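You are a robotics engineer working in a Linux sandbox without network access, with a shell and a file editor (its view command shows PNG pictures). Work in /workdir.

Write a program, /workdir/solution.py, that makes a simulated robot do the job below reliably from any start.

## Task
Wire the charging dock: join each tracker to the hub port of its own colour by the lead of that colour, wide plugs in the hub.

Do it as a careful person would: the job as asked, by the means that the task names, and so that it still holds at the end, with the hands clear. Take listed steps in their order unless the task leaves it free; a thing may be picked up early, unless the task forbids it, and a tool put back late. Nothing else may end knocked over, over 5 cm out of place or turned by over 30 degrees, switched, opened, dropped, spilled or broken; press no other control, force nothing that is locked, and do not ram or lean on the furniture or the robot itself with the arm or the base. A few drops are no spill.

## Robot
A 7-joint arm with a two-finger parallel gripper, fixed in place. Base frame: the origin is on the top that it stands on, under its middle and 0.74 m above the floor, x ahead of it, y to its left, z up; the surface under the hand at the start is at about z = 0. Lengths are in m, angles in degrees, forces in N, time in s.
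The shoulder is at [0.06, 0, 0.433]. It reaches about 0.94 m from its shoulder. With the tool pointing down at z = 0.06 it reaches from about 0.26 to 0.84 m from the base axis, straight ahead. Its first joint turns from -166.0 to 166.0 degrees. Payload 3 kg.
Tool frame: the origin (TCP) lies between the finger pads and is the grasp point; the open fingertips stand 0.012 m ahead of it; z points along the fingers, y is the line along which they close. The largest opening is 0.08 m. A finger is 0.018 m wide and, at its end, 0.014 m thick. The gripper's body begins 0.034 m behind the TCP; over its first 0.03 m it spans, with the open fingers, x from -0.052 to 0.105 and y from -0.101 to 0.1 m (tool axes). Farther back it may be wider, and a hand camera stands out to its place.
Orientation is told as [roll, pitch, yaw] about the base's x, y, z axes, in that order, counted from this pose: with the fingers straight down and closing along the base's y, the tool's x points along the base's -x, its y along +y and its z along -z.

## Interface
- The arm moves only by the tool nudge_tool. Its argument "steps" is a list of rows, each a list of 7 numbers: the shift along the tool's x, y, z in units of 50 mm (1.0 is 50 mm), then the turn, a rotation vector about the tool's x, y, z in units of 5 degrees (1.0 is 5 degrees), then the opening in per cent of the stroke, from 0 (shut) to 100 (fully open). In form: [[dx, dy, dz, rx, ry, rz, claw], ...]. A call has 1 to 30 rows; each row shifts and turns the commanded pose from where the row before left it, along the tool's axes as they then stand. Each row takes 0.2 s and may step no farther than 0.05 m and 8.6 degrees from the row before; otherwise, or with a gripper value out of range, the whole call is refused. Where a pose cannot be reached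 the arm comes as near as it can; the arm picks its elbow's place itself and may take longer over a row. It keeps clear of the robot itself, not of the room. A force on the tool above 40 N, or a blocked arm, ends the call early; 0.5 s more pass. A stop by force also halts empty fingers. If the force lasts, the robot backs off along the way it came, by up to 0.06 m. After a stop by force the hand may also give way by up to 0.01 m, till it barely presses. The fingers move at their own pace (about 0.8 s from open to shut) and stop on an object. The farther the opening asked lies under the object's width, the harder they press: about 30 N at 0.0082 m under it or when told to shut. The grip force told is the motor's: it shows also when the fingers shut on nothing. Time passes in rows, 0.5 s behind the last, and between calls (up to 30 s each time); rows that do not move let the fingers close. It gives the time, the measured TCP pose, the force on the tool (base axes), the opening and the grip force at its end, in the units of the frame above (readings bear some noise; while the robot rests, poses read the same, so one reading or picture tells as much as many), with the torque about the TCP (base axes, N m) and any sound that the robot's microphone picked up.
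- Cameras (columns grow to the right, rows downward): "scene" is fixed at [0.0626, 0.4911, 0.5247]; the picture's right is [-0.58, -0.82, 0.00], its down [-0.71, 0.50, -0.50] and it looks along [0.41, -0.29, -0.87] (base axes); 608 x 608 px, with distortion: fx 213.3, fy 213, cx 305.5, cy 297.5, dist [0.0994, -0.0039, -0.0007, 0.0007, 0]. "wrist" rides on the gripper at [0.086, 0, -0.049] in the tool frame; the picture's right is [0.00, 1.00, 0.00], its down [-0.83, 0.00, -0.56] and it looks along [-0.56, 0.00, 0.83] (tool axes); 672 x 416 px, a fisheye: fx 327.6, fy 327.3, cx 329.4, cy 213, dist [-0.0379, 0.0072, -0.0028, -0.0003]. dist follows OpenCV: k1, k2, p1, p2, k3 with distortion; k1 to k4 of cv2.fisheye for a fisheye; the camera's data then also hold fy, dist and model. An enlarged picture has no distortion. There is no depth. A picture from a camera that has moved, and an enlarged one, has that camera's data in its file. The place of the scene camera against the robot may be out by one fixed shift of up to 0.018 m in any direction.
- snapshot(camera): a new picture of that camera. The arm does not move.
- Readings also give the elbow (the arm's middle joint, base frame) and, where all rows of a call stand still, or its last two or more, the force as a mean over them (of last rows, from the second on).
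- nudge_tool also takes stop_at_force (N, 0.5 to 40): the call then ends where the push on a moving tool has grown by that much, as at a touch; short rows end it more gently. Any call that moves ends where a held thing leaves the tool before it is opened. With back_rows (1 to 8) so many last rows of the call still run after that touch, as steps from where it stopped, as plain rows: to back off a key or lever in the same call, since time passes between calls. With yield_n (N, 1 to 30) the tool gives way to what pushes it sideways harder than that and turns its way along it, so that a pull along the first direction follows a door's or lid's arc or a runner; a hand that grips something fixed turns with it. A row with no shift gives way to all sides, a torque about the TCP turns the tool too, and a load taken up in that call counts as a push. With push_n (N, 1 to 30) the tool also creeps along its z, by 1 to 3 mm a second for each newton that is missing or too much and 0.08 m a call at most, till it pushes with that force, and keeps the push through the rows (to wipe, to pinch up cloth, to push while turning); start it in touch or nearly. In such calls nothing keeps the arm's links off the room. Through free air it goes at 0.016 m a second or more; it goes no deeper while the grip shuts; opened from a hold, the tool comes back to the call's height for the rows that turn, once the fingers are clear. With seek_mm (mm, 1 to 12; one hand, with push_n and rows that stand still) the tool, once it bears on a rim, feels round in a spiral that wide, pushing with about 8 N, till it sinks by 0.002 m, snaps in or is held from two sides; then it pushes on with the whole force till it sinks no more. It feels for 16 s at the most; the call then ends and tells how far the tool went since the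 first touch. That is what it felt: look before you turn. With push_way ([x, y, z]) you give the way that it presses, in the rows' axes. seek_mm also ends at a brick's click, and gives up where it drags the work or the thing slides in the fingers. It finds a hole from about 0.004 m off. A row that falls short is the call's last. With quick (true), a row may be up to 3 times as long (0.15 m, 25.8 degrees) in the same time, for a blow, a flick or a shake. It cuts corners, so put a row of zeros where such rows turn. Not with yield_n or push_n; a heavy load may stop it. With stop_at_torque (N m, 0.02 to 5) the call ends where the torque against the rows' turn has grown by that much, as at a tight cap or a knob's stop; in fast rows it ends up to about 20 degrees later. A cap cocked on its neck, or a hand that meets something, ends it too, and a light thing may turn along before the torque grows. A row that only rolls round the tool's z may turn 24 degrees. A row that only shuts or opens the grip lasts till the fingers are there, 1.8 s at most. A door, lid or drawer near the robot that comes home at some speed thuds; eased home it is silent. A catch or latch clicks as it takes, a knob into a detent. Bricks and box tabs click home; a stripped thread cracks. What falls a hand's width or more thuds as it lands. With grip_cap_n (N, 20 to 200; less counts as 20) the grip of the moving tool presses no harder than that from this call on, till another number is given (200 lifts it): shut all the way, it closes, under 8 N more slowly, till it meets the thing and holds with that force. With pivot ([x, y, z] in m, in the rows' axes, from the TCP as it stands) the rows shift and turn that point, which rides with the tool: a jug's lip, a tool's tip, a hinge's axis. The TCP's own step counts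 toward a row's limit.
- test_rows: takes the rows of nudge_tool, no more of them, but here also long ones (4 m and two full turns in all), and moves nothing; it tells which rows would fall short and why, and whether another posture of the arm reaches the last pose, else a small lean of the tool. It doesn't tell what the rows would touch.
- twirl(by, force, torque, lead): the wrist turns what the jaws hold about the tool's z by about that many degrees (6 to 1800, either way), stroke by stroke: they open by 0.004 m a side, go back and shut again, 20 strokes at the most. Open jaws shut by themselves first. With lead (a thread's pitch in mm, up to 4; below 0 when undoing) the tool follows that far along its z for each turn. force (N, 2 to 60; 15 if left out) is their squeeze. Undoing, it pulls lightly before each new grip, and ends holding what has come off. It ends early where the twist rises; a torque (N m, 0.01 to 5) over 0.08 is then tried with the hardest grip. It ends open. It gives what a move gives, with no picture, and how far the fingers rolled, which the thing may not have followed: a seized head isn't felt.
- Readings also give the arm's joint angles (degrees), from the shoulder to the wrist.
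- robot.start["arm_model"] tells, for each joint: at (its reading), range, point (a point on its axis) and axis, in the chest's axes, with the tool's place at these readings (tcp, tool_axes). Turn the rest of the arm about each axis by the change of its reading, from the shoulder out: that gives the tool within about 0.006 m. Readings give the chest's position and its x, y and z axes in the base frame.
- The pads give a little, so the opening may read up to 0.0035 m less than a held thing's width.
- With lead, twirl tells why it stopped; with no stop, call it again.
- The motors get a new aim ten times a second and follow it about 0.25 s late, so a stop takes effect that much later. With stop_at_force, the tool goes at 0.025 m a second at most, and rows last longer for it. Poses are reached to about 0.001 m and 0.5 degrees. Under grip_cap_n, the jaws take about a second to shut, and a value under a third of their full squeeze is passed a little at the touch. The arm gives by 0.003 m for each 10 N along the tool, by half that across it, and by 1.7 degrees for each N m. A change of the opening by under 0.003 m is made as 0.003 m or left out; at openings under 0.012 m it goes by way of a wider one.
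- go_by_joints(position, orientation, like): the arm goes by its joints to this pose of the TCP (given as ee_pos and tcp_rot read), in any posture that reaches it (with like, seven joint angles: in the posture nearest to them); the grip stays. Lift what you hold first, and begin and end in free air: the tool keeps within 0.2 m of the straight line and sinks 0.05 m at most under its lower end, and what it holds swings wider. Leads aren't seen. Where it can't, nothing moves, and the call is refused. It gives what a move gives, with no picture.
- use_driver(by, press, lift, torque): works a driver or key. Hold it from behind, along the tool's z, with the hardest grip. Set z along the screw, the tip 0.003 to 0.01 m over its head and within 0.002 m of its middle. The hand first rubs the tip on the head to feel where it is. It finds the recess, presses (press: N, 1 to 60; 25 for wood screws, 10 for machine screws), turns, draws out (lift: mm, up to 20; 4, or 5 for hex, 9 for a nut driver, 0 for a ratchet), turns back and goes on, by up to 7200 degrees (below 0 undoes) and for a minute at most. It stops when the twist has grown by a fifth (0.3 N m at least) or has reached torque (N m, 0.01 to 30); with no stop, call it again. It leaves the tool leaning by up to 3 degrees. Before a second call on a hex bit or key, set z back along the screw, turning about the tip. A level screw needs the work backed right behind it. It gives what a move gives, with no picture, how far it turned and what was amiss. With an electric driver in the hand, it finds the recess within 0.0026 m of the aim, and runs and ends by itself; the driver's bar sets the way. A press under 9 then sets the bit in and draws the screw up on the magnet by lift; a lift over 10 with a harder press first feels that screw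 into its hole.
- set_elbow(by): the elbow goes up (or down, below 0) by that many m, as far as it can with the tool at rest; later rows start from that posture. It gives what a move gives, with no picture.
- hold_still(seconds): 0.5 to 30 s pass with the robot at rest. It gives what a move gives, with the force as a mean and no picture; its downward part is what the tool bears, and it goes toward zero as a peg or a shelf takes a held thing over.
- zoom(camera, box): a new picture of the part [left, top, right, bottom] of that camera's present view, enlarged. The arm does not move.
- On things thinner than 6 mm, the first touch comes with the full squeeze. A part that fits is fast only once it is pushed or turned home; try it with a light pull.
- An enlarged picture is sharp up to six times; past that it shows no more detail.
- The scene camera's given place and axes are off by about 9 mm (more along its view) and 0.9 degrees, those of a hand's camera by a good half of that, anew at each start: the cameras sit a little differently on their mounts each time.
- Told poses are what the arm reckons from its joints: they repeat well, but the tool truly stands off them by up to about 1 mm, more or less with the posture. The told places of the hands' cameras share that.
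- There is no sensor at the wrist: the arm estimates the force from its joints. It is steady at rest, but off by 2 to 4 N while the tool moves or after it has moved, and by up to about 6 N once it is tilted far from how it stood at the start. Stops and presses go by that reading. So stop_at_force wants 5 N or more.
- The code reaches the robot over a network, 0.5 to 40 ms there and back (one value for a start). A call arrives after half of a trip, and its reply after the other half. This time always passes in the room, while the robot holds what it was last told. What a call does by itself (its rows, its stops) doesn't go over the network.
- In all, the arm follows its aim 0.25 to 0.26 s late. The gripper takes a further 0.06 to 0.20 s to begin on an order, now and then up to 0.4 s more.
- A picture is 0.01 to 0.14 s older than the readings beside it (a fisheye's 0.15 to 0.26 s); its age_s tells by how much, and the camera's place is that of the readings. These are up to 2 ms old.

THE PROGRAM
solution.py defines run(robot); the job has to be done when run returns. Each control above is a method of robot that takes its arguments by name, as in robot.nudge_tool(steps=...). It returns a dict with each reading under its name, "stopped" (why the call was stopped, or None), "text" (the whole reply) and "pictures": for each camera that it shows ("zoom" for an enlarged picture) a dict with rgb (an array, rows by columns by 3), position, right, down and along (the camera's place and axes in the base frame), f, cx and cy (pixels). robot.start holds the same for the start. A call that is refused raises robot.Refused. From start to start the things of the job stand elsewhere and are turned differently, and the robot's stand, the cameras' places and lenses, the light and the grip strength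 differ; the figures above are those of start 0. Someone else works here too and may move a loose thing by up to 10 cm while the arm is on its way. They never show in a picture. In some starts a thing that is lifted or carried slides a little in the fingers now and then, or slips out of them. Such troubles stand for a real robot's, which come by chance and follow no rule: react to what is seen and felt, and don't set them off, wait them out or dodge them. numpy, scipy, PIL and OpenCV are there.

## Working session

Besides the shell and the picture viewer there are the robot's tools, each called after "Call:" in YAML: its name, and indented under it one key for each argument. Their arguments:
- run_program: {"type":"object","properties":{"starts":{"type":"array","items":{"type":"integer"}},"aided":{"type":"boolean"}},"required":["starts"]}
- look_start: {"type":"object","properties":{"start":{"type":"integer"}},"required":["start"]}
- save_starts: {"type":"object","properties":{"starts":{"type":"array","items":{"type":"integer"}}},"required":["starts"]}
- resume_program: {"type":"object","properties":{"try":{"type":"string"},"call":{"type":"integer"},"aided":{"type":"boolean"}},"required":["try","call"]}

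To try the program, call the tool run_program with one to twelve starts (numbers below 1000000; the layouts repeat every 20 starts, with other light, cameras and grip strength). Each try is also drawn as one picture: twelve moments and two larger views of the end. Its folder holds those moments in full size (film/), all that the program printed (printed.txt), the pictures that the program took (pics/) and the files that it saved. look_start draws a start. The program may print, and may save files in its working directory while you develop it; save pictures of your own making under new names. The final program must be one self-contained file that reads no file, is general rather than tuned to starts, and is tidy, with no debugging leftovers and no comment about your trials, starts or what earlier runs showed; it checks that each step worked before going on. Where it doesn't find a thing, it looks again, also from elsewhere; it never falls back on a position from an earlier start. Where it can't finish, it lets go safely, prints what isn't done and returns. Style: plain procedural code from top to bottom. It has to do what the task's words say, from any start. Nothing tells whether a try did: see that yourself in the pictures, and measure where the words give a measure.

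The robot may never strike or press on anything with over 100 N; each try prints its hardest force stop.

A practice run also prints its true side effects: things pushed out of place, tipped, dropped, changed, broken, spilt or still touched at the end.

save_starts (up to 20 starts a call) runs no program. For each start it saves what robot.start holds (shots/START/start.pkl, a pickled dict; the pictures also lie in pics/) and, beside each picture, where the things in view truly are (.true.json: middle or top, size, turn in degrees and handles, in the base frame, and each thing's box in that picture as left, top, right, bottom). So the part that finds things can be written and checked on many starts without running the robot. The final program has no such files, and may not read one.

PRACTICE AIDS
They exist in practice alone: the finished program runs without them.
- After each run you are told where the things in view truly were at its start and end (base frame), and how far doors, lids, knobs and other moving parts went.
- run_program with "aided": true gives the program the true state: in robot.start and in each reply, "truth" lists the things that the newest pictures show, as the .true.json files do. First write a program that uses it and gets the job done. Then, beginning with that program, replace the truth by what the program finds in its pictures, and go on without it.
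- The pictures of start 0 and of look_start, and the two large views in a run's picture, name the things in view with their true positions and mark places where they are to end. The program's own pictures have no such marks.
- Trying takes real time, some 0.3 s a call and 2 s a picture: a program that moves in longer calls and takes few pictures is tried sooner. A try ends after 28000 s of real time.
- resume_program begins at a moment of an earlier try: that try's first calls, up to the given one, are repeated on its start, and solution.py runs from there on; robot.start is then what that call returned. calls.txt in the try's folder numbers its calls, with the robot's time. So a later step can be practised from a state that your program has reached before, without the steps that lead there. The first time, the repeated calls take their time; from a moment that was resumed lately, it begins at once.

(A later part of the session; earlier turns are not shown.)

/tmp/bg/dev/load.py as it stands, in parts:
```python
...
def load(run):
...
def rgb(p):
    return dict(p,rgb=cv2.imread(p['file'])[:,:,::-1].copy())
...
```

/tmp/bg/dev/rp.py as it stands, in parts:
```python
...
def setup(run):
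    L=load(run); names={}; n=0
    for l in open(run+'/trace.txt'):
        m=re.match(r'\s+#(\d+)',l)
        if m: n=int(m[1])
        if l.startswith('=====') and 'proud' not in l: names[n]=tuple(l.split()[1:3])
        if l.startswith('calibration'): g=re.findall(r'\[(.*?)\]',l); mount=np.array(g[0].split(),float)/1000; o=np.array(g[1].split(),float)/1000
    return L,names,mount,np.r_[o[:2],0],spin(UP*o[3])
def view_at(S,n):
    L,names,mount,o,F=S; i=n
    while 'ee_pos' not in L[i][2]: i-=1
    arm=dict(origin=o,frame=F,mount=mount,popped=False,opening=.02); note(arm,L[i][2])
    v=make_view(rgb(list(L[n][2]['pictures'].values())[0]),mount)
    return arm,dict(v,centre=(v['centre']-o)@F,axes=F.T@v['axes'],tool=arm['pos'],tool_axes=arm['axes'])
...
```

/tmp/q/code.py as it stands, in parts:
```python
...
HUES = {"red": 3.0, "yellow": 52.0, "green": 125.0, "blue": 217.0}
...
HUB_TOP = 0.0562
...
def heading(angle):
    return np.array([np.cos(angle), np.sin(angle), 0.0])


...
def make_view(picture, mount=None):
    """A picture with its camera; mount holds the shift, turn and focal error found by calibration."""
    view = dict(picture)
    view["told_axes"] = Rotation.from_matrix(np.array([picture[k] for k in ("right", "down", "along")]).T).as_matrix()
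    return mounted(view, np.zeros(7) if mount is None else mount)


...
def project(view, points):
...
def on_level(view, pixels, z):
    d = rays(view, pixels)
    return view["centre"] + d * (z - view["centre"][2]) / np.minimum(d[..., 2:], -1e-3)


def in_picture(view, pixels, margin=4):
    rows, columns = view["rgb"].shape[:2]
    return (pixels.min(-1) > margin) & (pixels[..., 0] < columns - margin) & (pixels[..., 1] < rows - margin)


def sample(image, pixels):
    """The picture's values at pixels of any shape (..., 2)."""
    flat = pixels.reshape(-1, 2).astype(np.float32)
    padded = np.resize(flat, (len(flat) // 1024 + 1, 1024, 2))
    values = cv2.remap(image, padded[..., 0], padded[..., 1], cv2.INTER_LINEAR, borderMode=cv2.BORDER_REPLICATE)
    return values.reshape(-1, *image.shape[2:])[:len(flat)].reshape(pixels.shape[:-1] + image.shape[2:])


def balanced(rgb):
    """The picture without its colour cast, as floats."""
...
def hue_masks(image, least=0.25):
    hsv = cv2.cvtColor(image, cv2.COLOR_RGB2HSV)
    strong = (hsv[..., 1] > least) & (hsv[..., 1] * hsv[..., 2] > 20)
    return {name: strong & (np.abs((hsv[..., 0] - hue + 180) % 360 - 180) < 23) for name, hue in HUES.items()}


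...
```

```bash
cd /workdir; cat src/g_run.py; cat dev/harness.py
```

```text
# ---------------------------------------------------------------- handling plugs

def let_go(arm):
    """Open just enough, draw back from the plug's shoulder, and lift the fingers straight up."""
    move(arm, leg(opening=max(arm["width"] + 0.004, 0.012)))
    back = arm["aim"] - 0.002 * unit(arm["aim_axes"][:, 0] * (1, 1, 0))
    fly(arm, leg(back), leg(back + 0.014 * UP, step=0.007), leg(above(back), step=0.025))


def come_down(arm, tip, axes, opening=None):
    """Lower the fingertips to a place, feeling the way over the last part. Gives the height by which they fell short."""
    place = tcp_of(tip, axes)
    hover = above(place, CARRY_Z if beyond_the_dock(tip, axes) else max(0.057, place[2] + 0.025))
    if not fly(arm, *rise(arm), leg(above(place), axes, opening, step=0.035), leg(hover, step=0.02)):
        return np.inf
    move(arm, leg(place, step=0.005), stop_at_force=7)
    miss = arm["pos"] - place
    return miss[2] if np.linalg.norm(miss[:2]) < 0.003 else np.inf


def holds_as_meant(arm, bench, plug, hold):
    """Whether the fingers' width is that of the part that they were to close on, with nothing caught beside it."""
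    widths = [BODY[kind][0] for kind in missing(bench, plug["colour"])]
    spans = {"body": [(width - 0.0018, width + 0.0004) for width in widths], "collar": [(0.0035, 0.0062)],
             "any": [(0.0004, width + 0.0004) for width in widths], "cord": [(0.0004, 0.003)]}
    return any(least < arm["width"] < most for least, most in spans[hold])


def take(arm, bench, plug, grip):
    """Close the fingers on a plug and draw it clear. False, with the hand up again, where they hold nothing or too much."""
    left = come_down(arm, grip["tip"] + grip["run-in"], grip["axes"], grip["opening"])
    if left < (0.0045 if bench["tries"][port_of(plug)] < 4 else 0.014):
        if grip["run-in"].any():
            move(arm, leg(tcp_of(grip["tip"], grip["axes"]) + UP * max(left, 0), grip["axes"], step=0.005), stop_at_force=10)
        move(arm, leg(opening=0))
        grip["tip"] = arm["pos"] + FINGERTIP * arm["axes"][:, 2]
        if grip["hold"] in ("body", "any") and abs(arm["width"] - 0.0084) < 0.0006:
            plug["on edge"], grip["hold"] = True, "any"
        if holds_as_meant(arm, bench, plug, grip["hold"]):
            if move(arm, *[leg(arm["aim"] + shift, step=0.005) for shift in grip["way out"]], stop_at_force=10):
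                return True
        print("take failed", round(left * 1000, 1), arm["width"])  #dbg
        move(arm, leg(opening=grip["opening"]))
    else: print("take failed", round(left * 1000, 1))  #dbg
    fly(arm, leg(arm["aim"] + 0.014 * UP, step=0.007), leg(above(arm["aim"]), step=0.02))
    return False


def crowding(bench, colour, places):
    """How much the other leads and plugs would be in the way of a plug of that colour at each of these places."""
    crowd = cv2.blur(np.max([layer * (0.4 if name == colour else 1) for name, layer in bench["map"].items()], 0), (46, 56))
    return [30 * sample(crowd, (np.array([[x, y + 0.005]]) - MAP_CORNER) / MAP_CELL)[0]
            + sum(covering(bench, name, (x, y)) for name in COLOURS if len(seats(bench, name)) == 2)
            + sum(3 * np.exp(-(np.linalg.norm(other["pose"][:2] - (x, y)) / 0.035) ** 2) for other in bench["plugs"])
            for x, y in places]


def free_spots(arm, bench, plug, grip):
    """Poses (x, y, yaw) for laying a plug down, the best first: clear of other leads, and where its own cord lets it lie.

    On the side of its mate to which the cord curls, a plug comes to lie flat; far out on the other side it rolls over."""
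    colour, side = plug["colour"], bench["curl"] * (1 if plug["kind"] == "wide" else -1)
    ends = seats(bench, colour) + [other["pose"][0] for other in bench["plugs"] if other["colour"] == colour]
    end = ends[0] if ends else arm["pos"][0] - 0.06 * side
    twisted = plug["on edge"] or grip["hold"] in ("body", "collar")
    used = max(grip["cord"], 0.03)
    chance = np.random.default_rng(bench["tries"][port_of(plug)])
    places = [(x, y) for x in np.arange(-0.26, 0.24, 0.015) for y in (0.06, 0.08, 0.10, 0.12, 0.145, 0.17) if -0.13 < side * (x - end) < 0.22]
    spots = []
    for (x, y), price in zip(places, crowding(bench, colour, places)):
        gap = side * (x - end)
        price += 0.6 * chance.random() + 6 * np.hypot(x - arm["pos"][0], y - arm["pos"][1]) + 3 * abs(x - bench["ports"][port_of(plug)]) \
            + 3 * np.exp(-(gap / 0.04) ** 2) + np.interp(gap, (-0.13, 0.05), (1 + 7 * twisted, 0))
        splay = np.arctan2(x - end - 0.06 * side, 0.13)
        for turn in np.arange(-3, 4) * 0.3:
            behind = np.array([x, y, 0]) + (COLLAR_END - used) * heading(WAY_YAW + turn)
            if behind[1] < 0.24 and slack(bench, colour, behind, used) > 0:
                spots.append((price + abs(turn - splay) + 0.5 * abs(turn), x, y, WAY_YAW + turn))
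    return [spot[1:] for spot in sorted(spots)]


def cord_root(bench, plug):
    """The place on the bench under the point where the cord leaves this plug's seated mate."""
    return np.array([bench["ports"][mate_of(port_of(plug))], CORD_ROOT_Y, 0.0])


def straight_spots(arm, bench, plug):
    """Poses (x, y, yaw) for laying a plug down with its cord running straight from its seated mate, the best first."""
    lines = [(TAUT - 0.01 - short, yaw) for short in (0, 0.03, 0.06, 0.09) for yaw in np.radians(np.r_[16:41:4, 140:165:4])]
    places = [(cord_root(bench, plug) + length * heading(yaw))[:2] for length, yaw in lines]
    spots = [(price - 30 * length + 2 * abs(x - arm["pos"][0]), x, y, yaw)
             for (x, y), (length, yaw), price in zip(places, lines, crowding(bench, plug["colour"], places))
             if -0.27 < x < 0.23 and 0.12 < y < 0.2]
    return [spot[1:] for spot in sorted(spots)]


def draw_taut(arm, bench, plug, tip, axes):
    """Draw the cord of the held plug straight, past the place at tip where it is to lie. Gives a place that the cord allows."""
    way = heading(plug["pose"][3])
    taut = above(tcp_of(tip, axes) + cord_root(bench, plug) + TAUT * way - plug["pose"][:3])
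    fly(arm, *rise(arm), leg(taut - 0.1 * way, axes, step=0.03))
    move(arm, leg(taut, step=0.004), stop_at_force=5)
    print("taut", round((taut - arm["pos"]) @ way * 1000), arm["reply"]["stopped"], arm["reply"]["force"])  #dbg
    return tip - way * max(0.0, (tcp_of(tip, axes) - arm["pos"]) @ way + 0.01)


def put_down(arm, bench, plug, grip):
    """Lay the held plug on a free part of the bench. One that dangles by its cord is turned only once it is there.

    A kink in the cord can keep a plug rolled over, so for such a plug the cord is drawn straight first."""
    height = max(grip["tip"][2] - plug["pose"][2] + LYING_Z, 0)
    askew = plug["pose"][3] - grip["yaw"]
    if grip["hold"] == "cord":
        reach = spin(-grip["yaw"] * UP) @ (plug["pose"][:3] - grip["tip"])
    else:
        askew = np.pi * round(askew / np.pi)
        reach = -grip["place"] * heading(askew)
    kinked = mate_of(port_of(plug)) in bench["seated"] and grip["hold"] != "cord" and (plug["on edge"] or bench["tries"][port_of(plug)] > 3)
    straight = straight_spots(arm, bench, plug) if kinked else []
    tip, axes = above(arm["aim"] + FINGERTIP * arm["aim_axes"][:, 2], height), arm["aim_axes"]
    refused = set()
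    for x, y, yaw in straight + free_spots(arm, bench, plug, grip):
        to = above(np.array([x, y, 0]) - spin((yaw - askew) * UP) @ reach, height)
        to_axes = tool_axes(heading(yaw - askew), grip["tilt"], grip["roll"] * (grip["hold"] != "body"))
        if yaw in refused or not hand_clear(arm, bench, to, to_axes, 0.022):
            continue
        if in_reach(arm, (above(arm["aim"]), arm["aim_axes"]), (above(to), to_axes), (tcp_of(to, to_axes), to_axes)):
            plug = dict(plug, pose=np.array([x, y, LYING_Z, yaw, 0]))
            tip, axes = draw_taut(arm, bench, plug, to, to_axes) if (x, y, yaw) in straight else to, to_axes
            break
        refused.add(yaw)
    print("put down", (plug["pose"][:2] * 1000).round(), round((np.degrees(plug["pose"][3]) + 270) % 360 - 180))  #dbg
    if grip["hold"] == "cord":
        fly(arm, *rise(arm), leg(above(tip), step=0.02))
    come_down(arm, tip, axes)
    let_go(arm)
    bench["plugs"].append(plug)


def carry(arm, bench, to, axes):
    """Lift the held plug and bring the hand to a pose. Past seated leads it goes nose first, so that they slide off its cord."""
    start = above(arm["aim"])
    slanted = spin(UP * np.sign(to[0] - start[0])) @ axes
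    by_way_of = [(start + 0.25 * (to - start), slanted), (to, slanted)]
    if len(bench["seated"]) < 2 or abs(to[0] - start[0]) < 0.08 \
            or not in_reach(arm, (start, arm["aim_axes"]), *by_way_of, (to, axes)):
        by_way_of = []
    return fly(arm, leg(start, step=0.02), *[leg(*pose, step=0.03) for pose in by_way_of], leg(to, axes, step=0.03), leg())


def see_in_hand(arm, bench, plug, expected, disturbed):
    """The kind and pose of the held plug, which should be near the expected pose. None where no picture shows it.

    It is taken to lie level, unless it has been disturbed or the picture plainly tells otherwise."""
    view = look(arm, 200, (330, 290))
    white = plug["colour"] == "white"
    evidence = lead_evidence(view, 0.085)["light" if white else plug["colour"]]
    plainly = 0 if disturbed else 0.15 if white else 0.07
    fits = []
    for kind in missing(bench, plug["colour"]):
        if arm["width"] < 0.009 or abs(arm["width"] - BODY[kind][0]) < 0.002:
            outline = plug_outline(*BODY[kind], 0.0004 * (arm["width"] > 0.009))
            gaps = (0.002, 0.001, 0.0005, 0.0003)
            score, level = fit_plug(view, evidence, outline, expected, [0.0015, 0.005, 0, 0.05, 0], gaps, 0.002, white)
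            free_score, free = fit_plug(view, evidence, outline, level, [0.001, 0.004, 0.004, 0.04, 0.15], gaps, 0.004, white)
            print("in hand", kind, round(score, 2), ((level - expected) * 1000).round(1), round(free_score, 2), ((free - expected) * 1000).round(1))  #dbg
            fits.append((free_score, kind, free) if free_score > score + plainly else (score, kind, level))
    score, kind, pose = max(fits, key=lambda fit: fit[0], default=(0, None, None))
    return (kind, pose) if score > 0.6 else None


def line_up(arm, bench, port, pose):
    """The tool's place and axes with the held plug home in the port, and the plug's middle from the TCP then.

    The nose is set a little high, as it dips under the push, or as nearly so as the hand has room for. None where it has none."""
    for pitch in (0.04, 0, *np.clip(pose[4], (-0.05, -0.1), (0.07, 0.1))):
        turn = plug_frames(np.r_[0, 0, 0, WAY_YAW, pitch]).T @ plug_frames(pose)
        offset, axes = turn @ (pose[:3] - arm["pos"]), turn @ arm["axes"]
        home = np.array([bench["ports"][port], SEATED_Y, PORT_Z - pitch * SEATED_Y]) - offset
        if hand_clear(arm, bench, home + FINGERTIP * axes[:, 2], axes, arm["width"]):
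            return home, axes, offset
    return None


def collar_grip(arm, bench, pose):
    """The grip on the collar of a plug that sits in its port at this pose, with the fingers as upright as there is room for."""
    way = heading(pose[3])
    tip = above(pose[:3] + COLLAR_HOLD * way, PORT_Z - 0.008)
    tilt = next((tilt for tilt in (5, 11, 17) if hand_clear(arm, bench, tip + 0.008 * WAY, tool_axes(WAY, tilt - 3), 0.005)), 23)
    return {"hold": "collar", "place": COLLAR_HOLD, "tilt": tilt, "roll": 0, "yaw": pose[3], "axes": tool_axes(way, tilt),
            "opening": 0.015, "tip": tip, "run-in": -0.002 * way, "cord": 0.0, "way out": []}


def press(arm):
    """Press on the shoulder of the plug whose collar the fingers hold, and ease off again. Tells whether it snapped home.

    The hand is led a little down and nose up, against the way in which the arm gives."""
    onward = leg(arm["aim"] + 0.017 * WAY - 0.002 * UP, spin(0.05 * NOSE_UP) @ arm["aim_axes"], step=0.003)
    still_pushing = move(arm, onward, stop_at_force=34)
    snapped = "snap" in arm["heard"]
    print("press", snapped, still_pushing, arm["width"], arm["reply"]["force"])  #dbg
    if still_pushing:
        move(arm, leg(arm["pos"], arm["axes"]))
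    return snapped


def push_home(arm, bench, plug, hold, home, felt_before):
    """From just before the port, feel the plug in; home is where the TCP would then be. Where it doesn't snap, press on its shoulder.

    Held by its collar, a plug may be too limp to feel a stiff port with, so the second time it is pressed straight in.
    Tells whether the plug went in, and whether it was heard to snap."""
    farthest = TIP[plug["kind"]] - SEATED_Y - 0.002
    if hold == "collar" and felt_before:
        move(arm, leg(home + (0, farthest, 0), step=0.003))
        snapped = press(arm)
        return snapped or arm["pos"][1] < home[1] + farthest - 0.002, snapped
    move(arm, leg(rows=3), push_n=25, seek_mm=3.5, push_way=(arm["aim_axes"].T @ WAY).tolist())
    arm["aim"], arm["aim_axes"] = arm["pos"], arm["axes"]
    short = arm["pos"][1] - home[1]
    print("seek", arm["heard"], round(short * 1000, 1), arm["reply"].get("the tool went since the first touch"))  #dbg
    if "snap" in arm["heard"]:
        return True, True
    if not -0.005 < short < farthest:
        return False, False
    if hold == "body":
        grip = collar_grip(arm, bench, home_pose(bench, port_of(plug)) + (0, farthest, 0, 0, 0))
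        move(arm, leg(opening=arm["width"] + 0.004))
        move(arm, leg(tcp_of(grip["tip"], grip["axes"]), grip["axes"], step=0.007), leg(rows=2), leg(opening=0))
    return True, holds_as_meant(arm, bench, plug, "collar") and press(arm)


def plug_in(arm, bench, plug, grip):
    """Carry the held plug to its port, push it home, let go and look. False, still holding it, where it didn't go in."""
    axes = carry_axes(grip)
    home = tcp_of(seated_tip(bench, plug, grip), axes)
    if not carry(arm, bench, above(home - 0.04 * WAY), axes):
        return False
    offset = home_pose(bench, port_of(plug))[:3] - home
    for attempt in range(2):
        seen = holds_as_meant(arm, bench, plug, grip["hold"]) and see_in_hand(arm, bench, plug, np.r_[arm["pos"] + offset, WAY_YAW, 0], attempt)
        if not seen:
            plug["on edge"] = True
            return False
        plug["kind"], pose = seen
        lined_up = line_up(arm, bench, port_of(plug), pose)
        if not lined_up:
            return False
        home, axes, offset = lined_up
        before = home - WAY * (TIP[plug["kind"]] - SEATED_Y + 0.0025)
        if fly(arm, leg(before - 0.006 * WAY + 0.02 * UP, axes, step=0.02), leg(before - 0.004 * WAY, step=0.008), leg(before)):
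            went_in, snapped = push_home(arm, bench, plug, grip["hold"], home, attempt)
            if went_in:
                let_go(arm)
                confirm_seat(arm, bench, port_of(plug), snapped)
                return True
        fly(arm, leg(before - 0.004 * WAY, axes, step=0.006), leg(above(home - 0.04 * WAY), step=0.02), leg())
    return False


def deliver(arm, bench, plug, grip):
    """Bring the held plug into its port if it is held for that, else to a better place on the bench."""
    bench["plugs"] = [other for other in bench["plugs"] if port_of(other) != port_of(plug)]
    if grip["hold"] in ("body", "collar") and plug_in(arm, bench, plug, grip):
        return
    if arm["width"] > 0.0004:
        put_down(arm, bench, plug, grip)
    else:
        let_go(arm)


def handle(arm, bench, port, plug):
    """One try at a loose plug. One that doesn't show, or shows badly and was missed last time, is sought along its cord."""
    bench["tries"][port] += 1
    doubtful = plug is None or (plug["score"] < 0.6 and len(bench["missed"][port]) % 2)
    seen = guess_plug(arm, bench, port) if doubtful else inspect(arm, bench, plug)
    if seen:
        plug, view, evidence = seen
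        print("=====", plug["colour"], plug["kind"], round(plug["score"], 2), (plug["pose"][:2] * 1000).round(1), round((np.degrees(plug["pose"][3]) + 270) % 360 - 180), plug["on edge"], round(plug["wideness"], 2))  #dbg
        grip = plan_grip(arm, bench, plug, view, evidence)
        if grip and take(arm, bench, plug, grip):
            bench["missed"][port] = []
            deliver(arm, bench, plug, grip)
        else:
            bench["missed"][port].append(grip)


def reseat(arm, bench, port):
    """One try at a plug that stands proud of its port: press it in, or on every third try draw it out and plug it in anew."""
    pose = look_at_seat(arm, bench, port)
    bench["reseated"][port] += 1
    if port not in bench["proud"]:
        return
    print("=====", *port, "proud")  #dbg
    bench["seated"].remove(port)
    plug = {"colour": port[0], "kind": port[1], "pose": pose, "score": 1.0, "on edge": False, "wideness": 0.0}
    grip = collar_grip(arm, bench, pose)
    snapped = False
    if take(arm, bench, plug, grip):
        straight = above(np.array([bench["ports"][port], arm["aim"][1]]), arm["aim"][2])
        move(arm, leg(straight, tool_axes(WAY, grip["tilt"]), step=0.003))
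        if bench["reseated"][port] % 3 == 0:
            bench["proud"].remove(port)
            fly(arm, leg(arm["aim"] - 0.02 * WAY, step=0.005))
            deliver(arm, bench, plug, grip)
            return
        snapped = press(arm)
        let_go(arm)
    confirm_seat(arm, bench, port, snapped)


def find_ports(arm):
    """The ports' places, measured anew where the first pictures of the dock don't agree."""
    for afresh in (False, True, True):
        hub = search_hub(arm, afresh)
        ports = hub and measure_dock(arm, hub)
        if ports:
            return ports
    return None


def first_look(arm, ports):
    """What is known of the bench after one look over it. Curl tells on which side of the narrow plugs the wide ones lie."""
    bench = {"ports": ports, "seated": set(), "proud": set(), "limits": {}, "plugs": [], "tries": dict.fromkeys(ports, 0),
             "reseated": dict.fromkeys(ports, 0), "missed": {port: [] for port in ports},
             "map": {colour: np.zeros(MAP_SHAPE, np.float32) for colour in COLOURS}}
    survey(arm, bench)
    places = {port_of(plug): plug["pose"][0] for plug in bench["plugs"]}
    gaps = [x - places.get(mate_of(port), x) for port, x in places.items() if port[1] == "wide"]
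    return dict(bench, curl=1 if sum(gaps) >= 0 else -1)


def run(robot):
    arm = {"robot": robot, "mount": np.zeros(7), "opening": 0.08, "origin": np.zeros(3), "frame": np.eye(3), "popped": False}
    note(arm, robot.start)
    ports = find_ports(arm)
    if ports is None:
        print("Not done: the dock's ports were not found, so no lead is plugged in.")
        return
    print(ports)  #dbg
    arm["opening"] = 0.022
    bench = first_look(arm, ports)
    surveys, checked = 0, False
    for _ in range(MOST_STEPS):
        proud = [port for port in sorted(bench["proud"]) if bench["reseated"][port] < MOST_RESEATS]
        lost = [port for port in lost_ports(bench) if bench["tries"][port] < MOST_TRIES]
        plug = next_plug(bench)
        if arm["popped"] or not (plug or proud or checked):
            check_seats(arm, bench)
            checked = True
        elif lost and surveys < (1 if plug else 2):
            survey(arm, bench, closely=surveys > 0)
            surveys += 1
        elif proud or plug or lost:
            seated = len(bench["seated"])
            if proud:
                reseat(arm, bench, proud[0])
            else:
                handle(arm, bench, port_of(plug) if plug else min(lost, key=bench["tries"].get), plug)
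            checked = False
            if len(bench["seated"]) != seated or not bench["plugs"]:
                surveys = 0
        else:
            break
        if arm["reply"]["t"] > LIMIT: break  #dbg
    fly(arm, *rise(arm), leg(np.array([0.0, 0.15, 0.18]), tool_axes(WAY, 30)))
    look(arm)  #dbg
    left = [f"{kind} {colour}" for colour, kind in ports if (colour, kind) not in bench["seated"] - bench["proud"]]
    print("Not done: these plugs are not in their ports: " + ", ".join(left) if left else "All five leads are plugged in.")
LIMIT = 700  #dbg


import pickle as _pickle, time as _time
_inner = run
np.set_printoptions(suppress=True, linewidth=200, legacy='1.25')
LOG = []
class _Spy:
    def __init__(s, robot):
        s._r = robot; s.start = robot.start; s.Refused = robot.Refused; s.n = 0; s.truth = {}
        s.f = open('log.pkl', 'wb'); _pickle.dump(('start', {}, robot.start), s.f); s.keep(robot.start)
    def keep(s, r):
        for t in r.get('truth', []) or []: s.truth[t['name']] = t
    def __getattr__(s, name):
        f = getattr(s._r, name)
        def call(**kw):
            r = f(**kw); s.n += 1; s.keep(r)
            q = dict(r); q['pictures'] = {c: {k: v for k, v in p.items() if k != 'rgb'} for c, p in r.get('pictures', {}).items()}
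            _pickle.dump((name, kw, q), s.f); s.f.flush()
            if 'ee_pos' in r:
                print('  #%d' % s.n, r['t'], r['ee_pos'], r['tcp_rot'], 'F', r['force'], 'w', r['gripper_width'], r['grasp_force'], [round(j) for j in r['joint angles']], r.get('heard', ''), r['stopped'] or '', file=s.out)
            else: print('  #%d' % s.n, name, kw if name != 'test_rows' else r['text'], file=s.out)
            s.out.flush()
            return r
        return call
def run(robot):
    import builtins
    spy = _Spy(robot); spy.out = open('trace.txt', 'w'); plain = builtins.print
    def both(*a, **k):
        if 'file' in k: return plain(*a, **k)
        plain(*a, file=spy.out); spy.out.flush()
        if str(a[0]).startswith(('Not', 'All')): plain(*a)
    globals()['print'] = both
    t0 = _time.time()
    try: _inner(spy)
    finally: plain('real s', round(_time.time() - t0), 'cpu', round(_time.process_time(), 1))
```

```bash
cd /workdir; ls runs | tail -30; cat dev/hub.py dev/rv.sh dev/tr.py dev/mont.py dev/rp.py dev/load.py
```

```text
009_start1
010_start0
010_start13
010_start18
010_start5
010_start8
010_start9
011_start0
011_start4
011_start5
012_start0
012_start4
012_start5
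013_start21
013_start28
013_start32
014_start41
014_start43
014_start46
015_start44
015_start47
015_start50
016_start44
017_start44
018_start62
018_start63
018_start65
018_start68
018_start73
018_start79
import sys,glob; sys.path.insert(0,'dev')
from load import *
np.set_printoptions(suppress=True,linewidth=200,precision=3)
exec(''.join(open(f).read() for f in sorted(glob.glob('src/[a-z]_*.py'))))
V='-v' in sys.argv
for run in [a for a in sys.argv[1:] if a.startswith('runs')]:
    L=load(run); out=[]
    for n,(f,kw,r) in enumerate(L[:14]):
        if f not in('zoom','snapshot','start'): continue
        for cam,p in r['pictures'].items():
            v=make_view(p if 'rgb' in p else rgb(p)); h=find_hub(v)
            out.append('%d%s:%s'%(n,cam[0],''.join(c[0] for c in h['order'])+' %.0f'%np.degrees(h['yaw']) if h else '-'))
            if V and not h:
                print(n,cam,[(c,(m[:2]*1000).round().tolist(),round(a*1e6)) for c,m,a in colour_patches(v)])
    print(run,' '.join(out))
#!/bin/bash
# compact real trace, one line per op
awk '/^  #/{ if ($2 ~ /^[0-9]/) t=$2; n=$1; if ($0 ~ /pop/) printf "| POP%s ", n; if ($0 ~ /limit|left the/) printf "| STOP%s ", n; next} /^=====/{printf "\n%s t%d %s ", n, t, substr($0,7); next} /^survey/{printf "| survey "; next} /^{/{next} {printf "| %s ", $0}' $1/trace.txt | sed 's/  */ /g; s/ False//; s/step \[-\?0. -\?0.\] //; s/out \[-\?0. -\?0.\] //; s/ refused 0//; s/run-in 0 //; s/roll 0 //; s/turn 0 //; s/\[ /[/g; s/ \]/]/g' | cut -c1-${2:-420}; echo
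import sys,re; sys.path.insert(0,'dev')
from load import *
np.set_printoptions(suppress=True,linewidth=200)
# tr.py RUN first last name...: the calls in the dock's frame with the true places of these plugs (gw, rn, ...)
run=sys.argv[1]; L=load(run); C=dict(r='red',y='yellow',g='green',b='blue',w='white'); K=dict(w='wide',n='narrow')
for l in open(run+'/trace.txt'):
    if l.startswith('calibration'): o=np.array([float(x) for x in re.findall(r'\[(.*?)\]',l)[1].split()][:2]+[0])
o=np.round((o-[0,21,0])/25)*25+[0,21,0]
for i in range(int(sys.argv[2]),int(sys.argv[3])+1):
    f,kw,r=L[i]
    if 'ee_pos' not in r: continue
    s=''
    for a in sys.argv[4:]:
        for t in r.get('truth',[]):
            if t['name']==f'{K[a[1]]} {C[a[0]]} plug': s+=' %s %s %d %d'%(a,(np.array(t['centre'])*1000-o).round().astype(int),t['yaw']%360-180,t['tilt'])
    print('#%d t%.0f'%(i,r['t']),(np.array(r['ee_pos'])*1000-o).round(1),np.round(r['tcp_rot']).astype(int),'F',np.round(r.get('mean force',r['force'])).astype(int),'w%.1f'%(r['gripper_width']*1000),s,r.get('heard',''),(r['stopped'] or '')[11:60])
import sys; sys.path.insert(0,'dev')
from load import *
run=sys.argv[1]; L=load(run)
ims=[]
for a in sys.argv[2:]:
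    n=int(a)
    while not any('file' in p for p in L[n][2].get('pictures',{}).values()) or L[n][0] not in('zoom','snapshot'): n+=1
    p=list(L[n][2]['pictures'].values())[0]
    im=cv2.imread(p['file']); s=600/im.shape[0]; im=cv2.resize(im,(600,600),interpolation=cv2.INTER_AREA)
    cv2.putText(im,'#%d'%n,(5,22),0,0.8,(0,0,255),2); ims.append(im)
c=min(3,len(ims))
while len(ims)%c: ims.append(0*ims[0])
cv2.imwrite('/tmp/m.png',np.vstack([np.hstack(ims[i:i+c]) for i in range(0,len(ims),c)]))
"""Replay the grip planning on a real run's pictures: rp.py RUN call...  (call = the zoom before '=====')"""
import sys,re,glob; sys.path.insert(0,'dev')
from load import *
np.set_printoptions(suppress=True,linewidth=200,legacy='1.25')
exec(''.join(open(f).read() for f in sorted(glob.glob('src/[a-z]_*.py'))))
PORTS={('green','wide'):-0.058,('red','wide'):-0.029,('yellow','wide'):0,('white','wide'):0.029,('blue','wide'):0.058,('green','narrow'):-0.262,('white','narrow'):-0.19,('blue','narrow'):-0.118,('red','narrow'):0.118,('yellow','narrow'):0.19}
in_reach=lambda *a:True
def setup(run):
    L=load(run); names={}; n=0
    for l in open(run+'/trace.txt'):
        m=re.match(r'\s+#(\d+)',l)
        if m: n=int(m[1])
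        if l.startswith('=====') and 'proud' not in l: names[n]=tuple(l.split()[1:3])
        if l.startswith('calibration'): g=re.findall(r'\[(.*?)\]',l); mount=np.array(g[0].split(),float)/1000; o=np.array(g[1].split(),float)/1000
    return L,names,mount,np.r_[o[:2],0],spin(UP*o[3])
def view_at(S,n):
    L,names,mount,o,F=S; i=n
    while 'ee_pos' not in L[i][2]: i-=1
    arm=dict(origin=o,frame=F,mount=mount,popped=False,opening=.02); note(arm,L[i][2])
    v=make_view(rgb(list(L[n][2]['pictures'].values())[0]),mount)
    return arm,dict(v,centre=(v['centre']-o)@F,axes=F.T@v['axes'],tool=arm['pos'],tool_axes=arm['axes'])
def truth_at(S,n):
    T={}
    for f,kw,r in S[0][:n+1]:
        for t in r.get('truth',[]): T[t['name']]=t
    return {(k.split()[1],k.split()[0]):((np.array(t['centre'])-S[3])@S[4],np.radians(t['yaw']+90),t['tilt']) for k,t in T.items() if k.endswith('plug')}
def bench_at(S,n):
    T=truth_at(S,n); seated={k for k,t in T.items() if t[0][2]>.025 and t[0][1]<.022}
    return dict(ports=PORTS,seated=seated,proud=set(),tries=dict.fromkeys(PORTS,1),missed={k:[] for k in PORTS},map={c:np.zeros(MAP_SHAPE,np.float32) for c in COLOURS},
        plugs=[dict(colour=k[0],kind=k[1],pose=np.r_[t[0][:2],LYING_Z,t[1],0],score=1,wideness=.3 if k[1]=='wide' else -.3,**{'on edge':False}) for k,t in T.items() if k not in seated])
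if __name__=='__main__':
    ims=[]
    for a in sys.argv[1:]:
        if a.startswith('runs'): S=setup(a); continue
        n=int(a); arm,view=view_at(S,n); bench=bench_at(S,n); ev=bench_evidence(view); c,k=S[1][n]
        for cc in COLOURS:
            if missing(bench,cc): update_plugs(bench,view,ev,cc)
        plug=[p for p in bench['plugs'] if (p['colour'],p['kind'])==(c,k)][0]
        keep={}; _c=clutter_round
        def clutter_round(*a): keep['c']=_c(*a); keep['cord']=a[-1]; return keep['c']
        print(n,c,k,end=' '); g=plan_grip(arm,bench,plug,view,ev); clutter_round=_c; low,w,air=keep['c'][:3]
        im=view['rgb'][:,:,::-1].copy()
        def dots(P,col,r=1):
            for p in project(view,P): cv2.circle(im,tuple(np.clip(p,-999,9999).astype(int).tolist()),r,col,-1)
        for wt,col in ((LOOSE,(255,255,0)),(THICK,(0,128,255)),(TIED,(255,0,255))): dots(lying(low[w==wt]),col,2)
        dots(hanging(air),(0,0,0),1); dots(keep['cord'],(0,255,255),2)
        if g:
            for t,col in ((g['tip']+g['run-in'],(255,255,255)),(g['tip'],(0,0,255))):
                for s in (-1,1):
                    Q=np.array([(x,s*(g['opening']/2+y),0) for x,y in ((-.009,0),(.009,0),(.009,.014),(-.009,.014))])@g['axes'].T+t
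                    cv2.polylines(im,[project(view,Q).astype(np.int32)],True,col,2)
        cv2.putText(im,'#%d %s %s'%(n,c,k),(5,26),0,0.9,(0,0,255),2); ims.append(cv2.resize(im,(560,560),interpolation=cv2.INTER_AREA))
    c=min(3,len(ims))
    while len(ims)%c: ims.append(0*ims[0])
    cv2.imwrite('/tmp/m.png',np.vstack([np.hstack(ims[i:i+c]) for i in range(0,len(ims),c)]))
import pickle, glob, cv2, numpy as np
def load(run):
    L=[]; f=open(run+'/log.pkl','rb')
    while True:
        try: L.append(pickle.load(f))
        except EOFError: break
    files=sorted(x for x in glob.glob(run+'/pics/*.png') if not x.split('/')[-1].startswith('000'))
    k=0
    for n,kw,r in L[1:]:
        for c,p in r.get('pictures',{}).items():
            if k<len(files): p['file']=files[k]
            k+=1
    return L
def pics(L):
    out=[]
    for n,kw,r in L[1:]:
        for c,p in r.get('pictures',{}).items():
            if 'file' in p: out.append(p)
    return out
def rgb(p):
    return dict(p,rgb=cv2.imread(p['file'])[:,:,::-1].copy())
def src(*names):
    return ''.join(open('src/'+n).read() for n in names)
```

```bash
cd /workdir; python3 dev/hub.py runs/018_start* runs/015* runs/014* runs/013*; python3 dev/hub.py -v runs/018_start63 | cut -c1-500; python3 dev/mont.py runs/018_start63 2 4 6 8 10 12
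```

```text
runs/018_start62 0s:grywb 0 0w:- 2z:grywb 0 4z:grywb -0 6z:- 8z:grywb 0 10z:grywb -0 12z:-
runs/018_start63 0s:- 0w:- 2w:grywb 1 4z:grywb 0 6z:grywb -0 8z:- 10z:- 12z:grywb -0
runs/018_start65 0s:- 0w:- 2w:grywb 2 4z:grywb 0 6z:grywb 0 8z:- 10z:- 12z:grywb 0
runs/018_start68 0s:grywb 0 0w:bwyrg -178 2z:- 4z:grywb -0 6z:grywb 0 8z:grywb -0 10z:grywb 0 12w:grywb -0
runs/018_start73 0s:- 0w:grywb 0 2z:grywb -0 4z:grywb -0 6z:grywb 0 8z:grywb -0 10z:grywb -0 12z:-
runs/018_start79 0s:grywb -0 0w:- 2z:grywb -0 4z:grywb -1 6z:grywb -1 8z:grywb -1 10z:grywb -1 12z:-
runs/015_start44 0s:grywb -1 0w:grywb 2 2z:grywb 0 4z:grywb 0 6z:grywb 1 8z:grywb 1 10z:grywb 0 12z:-
runs/015_start47 0s:- 0w:grywb 1 2z:grywb 0 4z:grywb -0 6z:grywb 0 8z:grywb 0 10z:grywb 0 12z:-
runs/015_start50 0s:grywb 1 0w:grywb -0 2z:grywb -0 4z:grywb -0 6z:grywb -0 8z:grywb -0 10z:grywb -0 12z:-
runs/014_start41 0s:- 0w:grywb -0 2z:grywb -0 4z:grywb -0 6z:grywb -0 8z:grywb -0 10z:grywb -1 12z:-
runs/014_start43 0s:- 0w:- 2w:grywb -0 4z:grywb -0 6z:grywb -0 8z:grywb -0 10z:grywb -1 12z:grywb -1
runs/014_start46 0s:- 0w:- 2w:grywb 0 4z:grywb 0 6z:grywb 0 8z:grywb 0 10z:grywb 0 12z:grywb 0
runs/013_start21 0s:- 0w:- 2w:grywb 0 4z:grywb 0 6z:grywb 1 8z:grywb 0 10z:grywb 1 12z:grywb 1
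runs/013_start28 0s:- 0w:- 2w:- 3z:- 5w:- 6z:- 8w:- 9z:grywb -0 11z:grywb -0 13z:grywb -1
runs/013_start32 0s:grywb -0 0w:- 2z:grywb -1 4z:grywb -1 6z:grywb -1 8z:grywb -1 10z:grywb -1 12z:-
0 scene [('red', [314.0, 196.0], 823), ('red', [464.0, 171.0], 1974), ('yellow', [-142.0, 207.0], 618), ('yellow', [344.0, 196.0], 919), ('green', [284.0, 196.0], 574), ('blue', [222.0, 172.0], 1731), ('blue', [402.0, 195.0], 732)]
0 wrist [('red', [1066.0, 1170.0], 544), ('red', [438.0, 188.0], 1616), ('yellow', [511.0, 189.0], 1697), ('yellow', [320.0, 211.0], 717), ('blue', [379.0, 210.0], 660)]
8 zoom [('red', [296.0, 204.0], 498), ('red', [445.0, 186.0], 1570), ('green', [266.0, 204.0], 490), ('blue', [208.0, 188.0], 1317), ('blue', [388.0, 204.0], 524)]
10 zoom [('red', [296.0, 202.0], 523), ('green', [265.0, 202.0], 509), ('blue', [389.0, 202.0], 543), ('blue', [204.0, 185.0], 1625)]
runs/018_start63 0s:- 0w:- 2w:grywb 1 4z:grywb 0 6z:grywb -0 8z:- 10z:- 12z:grywb -0
```

View /tmp/m.png

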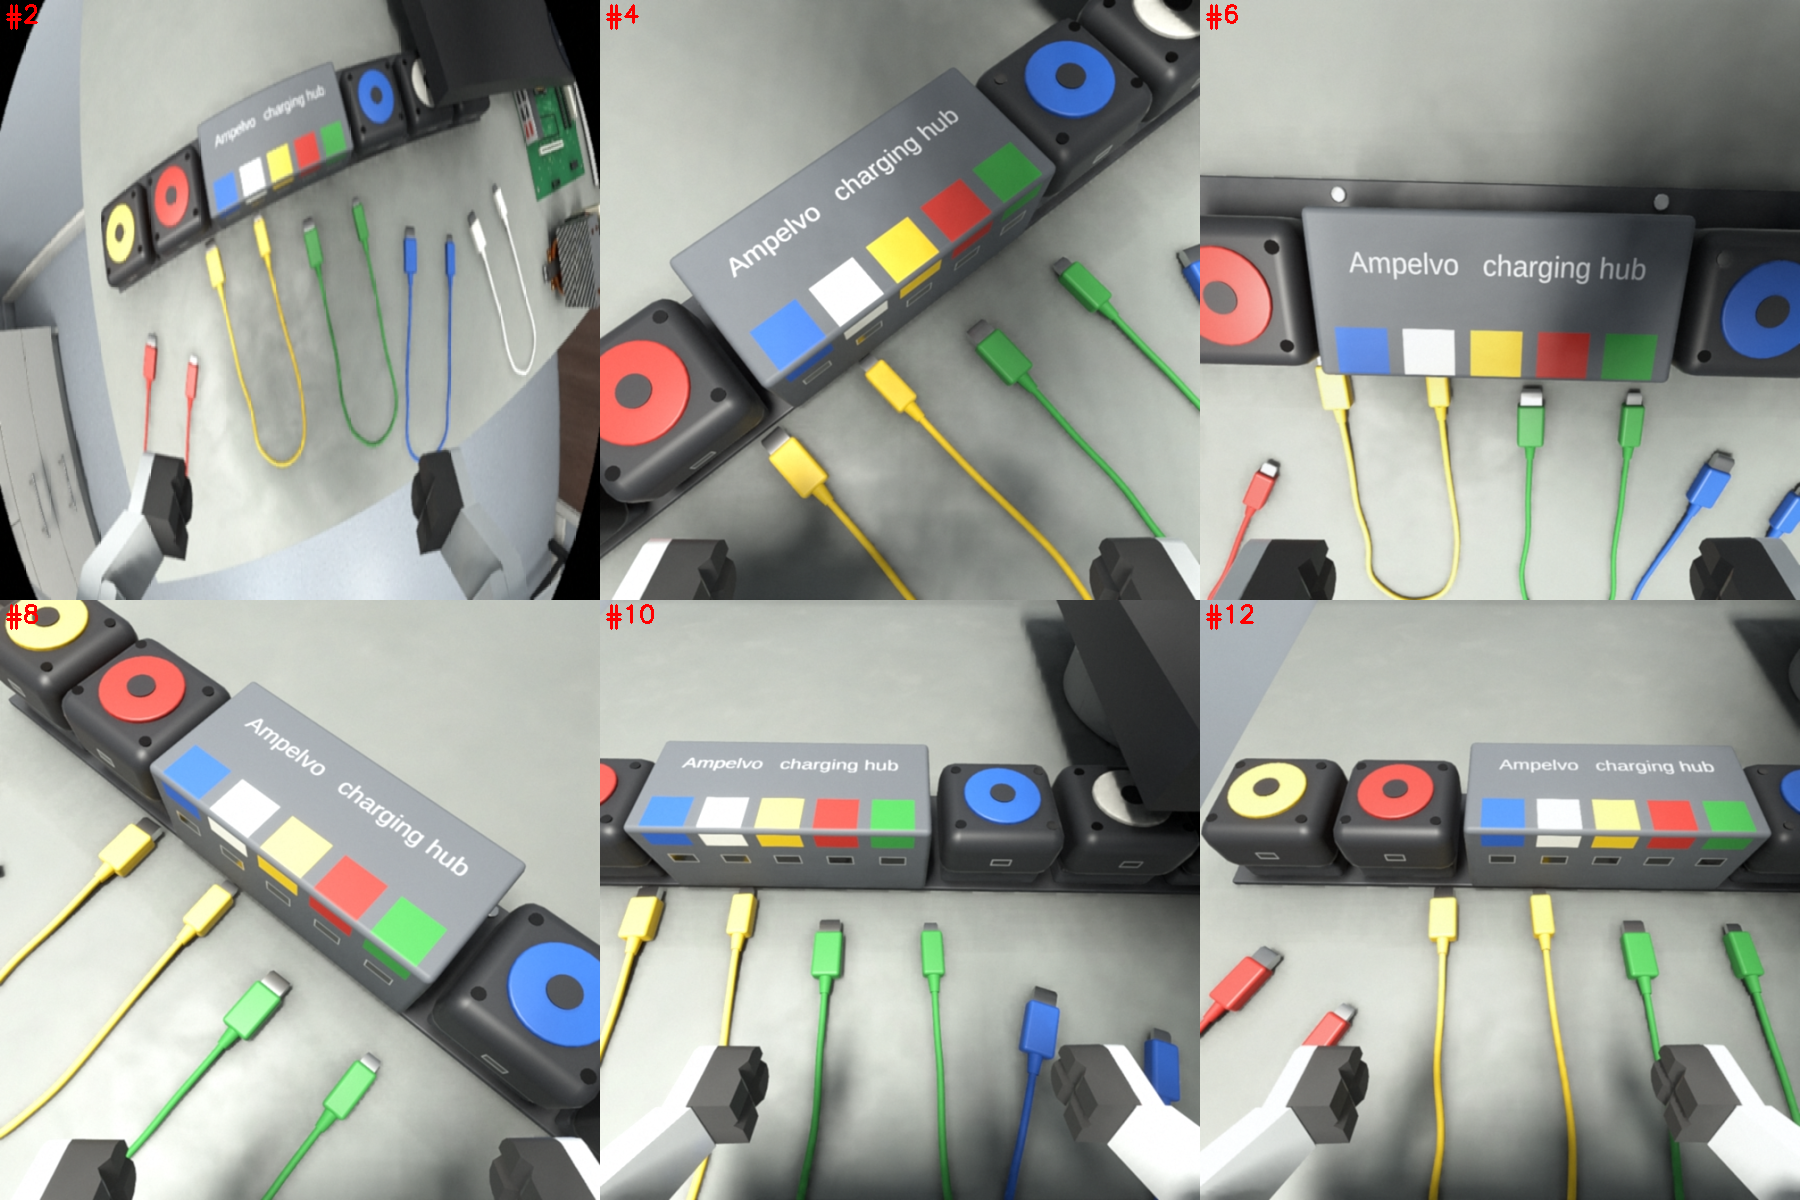

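```bash
cd /workdir; cp -r src dev/src_018; python3 - <<'E'
import sys,glob; sys.path.insert(0,'dev')
from load import *
exec(''.join(open(f).read() for f in sorted(glob.glob('src/[a-z]_*.py'))))
L=load('runs/018_start63')
for n,pts in ((8,[(295,245),(245,205),(350,285),(410,330),(195,170)]),(10,[(181,212),(125,212),(237,212),(295,212),(70,212)])):
    p=rgb(list(L[n][2]['pictures'].values())[0]); im=balanced(p['rgb']); hsv=cv2.cvtColor(im,cv2.COLOR_RGB2HSV); s=im.shape[0]/600
    for x,y in pts: print(n,p['rgb'][int(y*s),int(x*s)],hsv[int(y*s),int(x*s)].round(2))
    m=hue_masks(im)['yellow']
    for o in cv2.findContours(m.astype(np.uint8), cv2.RETR_EXTERNAL, cv2.CHAIN_APPROX_SIMPLE)[0]:
        if cv2.contourArea(o)>50:
            flat=(on_level(make_view(p),o[:,0],HUB_TOP)[:,:2]*1000).astype(np.float32); print(cv2.minAreaRect(flat),cv2.contourArea(flat))
E
```

```text
8 [255 255 206] [5.344e+01 1.800e-01 2.550e+02]
8 [255 255 255] [2.6901e+02 4.0000e-02 2.6023e+02]
8 [255 125 116] [  1.85   0.54 255.  ]
8 [124 245 132] [125.52   0.48 240.29]
8 [114 178 255] [215.14   0.56 260.23]
((327.41705322265625, 300.994384765625), (12.111504554748535, 123.30718231201172), 6.0958170890808105) 314.67063753143884
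((323.1825866699219, 220.39633178710938), (4.71583366394043, 25.54693603515625), 89.99757385253906) 99.89410385186784
((376.69390869140625, 284.72113037109375), (16.235767364501953, 85.84414672851562), 5.226057529449463) 330.8004920028616
((514.1417846679688, 187.79476928710938), (44.1728630065918, 39.07637405395508), 64.73465728759766) 669.0836545275524
10 [255 255 193] [5.3710e+01 2.3000e-01 2.5585e+02]
10 [253 254 253] [2.7337e+02 4.0000e-02 2.5796e+02]
10 [255 112 102] [  2.23   0.59 255.85]
10 [108 237 116] [124.81   0.53 232.04]
10 [106 175 254] [214.45   0.59 258.98]
((324.3685607910156, 363.6617736816406), (11.603768348693848, 2.9402403831481934), 84.69141387939453) 23.925835801288486
((375.42120361328125, 292.68231201171875), (15.82050895690918, 73.82826232910156), 4.5623626708984375) 309.66426780819893
((330.75164794921875, 288.547119140625), (11.93309211730957, 69.77519989013672), 4.183870792388916) 259.99609140492976
((323.5641174316406, 221.4354705810547), (8.786580085754395, 26.36258888244629), 89.07176971435547) 191.02207395830192
```

```bash
cd /workdir; cat > /tmp/sat.py <<'E'
import sys; sys.path.insert(0,'dev'); sys.argv=['x']
exec(open('dev/rp.py').read().split("if __name__")[0])
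for run in sorted(glob.glob('runs/01[3458]_start*')):
    try: S=setup(run)
    except Exception as e: continue
    L=S[0]; out={'yellow':[], 'green':[]}
    for n in range(16,min(len(L),70)):
        if L[n][0]!='zoom' or 'truth' not in L[n][2]: continue
        if 'file' not in list(L[n][2]['pictures'].values())[0]: continue
        arm,v=view_at(S,n); im=balanced(v['rgb']); hsv=cv2.cvtColor(cv2.GaussianBlur(im,(0,0),1),cv2.COLOR_RGB2HSV)
        for t in L[n][2]['truth']:
            for c in out:
                if t['name'].endswith(c+' plug'):
                    p=(np.array(t['centre'])-S[3])@S[4]+[0,0,.004]-0.005*heading(np.radians(t['yaw']+90))
                    px=project(v,p[None])
                    if in_picture(v,px,10)[0]:
                        h,s,val=sample(hsv,px)[0]
                        if abs(h-HUES[c])<25: out[c].append(s)
    print(run,{c:(len(a),np.round(np.percentile(a,[0,10,50]),2).tolist()) for c,a in out.items() if a})
E
python3 /tmp/sat.py
```

```text
runs/013_start21 {'yellow': (9, [0.28, 0.28, 0.52]), 'green': (12, [0.28, 0.31, 0.42])}
runs/013_start28 {'yellow': (10, [0.51, 0.54, 0.66]), 'green': (16, [0.38, 0.46, 0.49])}
runs/013_start32 {'yellow': (11, [0.32, 0.39, 0.61]), 'green': (8, [0.3, 0.36, 0.44])}
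runs/014_start41 {'yellow': (10, [0.21, 0.24, 0.54]), 'green': (10, [0.29, 0.3, 0.43])}
runs/014_start43 {'yellow': (13, [0.34, 0.35, 0.38]), 'green': (14, [0.29, 0.35, 0.46])}
runs/014_start46 {'yellow': (19, [0.26, 0.35, 0.58]), 'green': (11, [0.1, 0.2, 0.46])}
runs/015_start44 {'yellow': (15, [0.28, 0.32, 0.4]), 'green': (15, [0.28, 0.31, 0.46])}
runs/015_start47 {'yellow': (16, [0.45, 0.48, 0.62]), 'green': (14, [0.31, 0.37, 0.43])}
runs/015_start50 {'yellow': (13, [0.31, 0.32, 0.42]), 'green': (14, [0.3, 0.35, 0.43])}
runs/018_start62 {'yellow': (6, [0.18, 0.21, 0.3]), 'green': (10, [0.28, 0.31, 0.41])}
runs/018_start65 {'yellow': (19, [0.06, 0.08, 0.14]), 'green': (23, [0.12, 0.25, 0.42])}
runs/018_start68 {'yellow': (16, [0.42, 0.55, 0.66]), 'green': (21, [0.3, 0.32, 0.48])}
runs/018_start73 {'yellow': (13, [0.25, 0.38, 0.57]), 'green': (16, [0.28, 0.31, 0.45])}
runs/018_start79 {'yellow': (16, [0.37, 0.46, 0.57]), 'green': (18, [0.27, 0.3, 0.44])}
```

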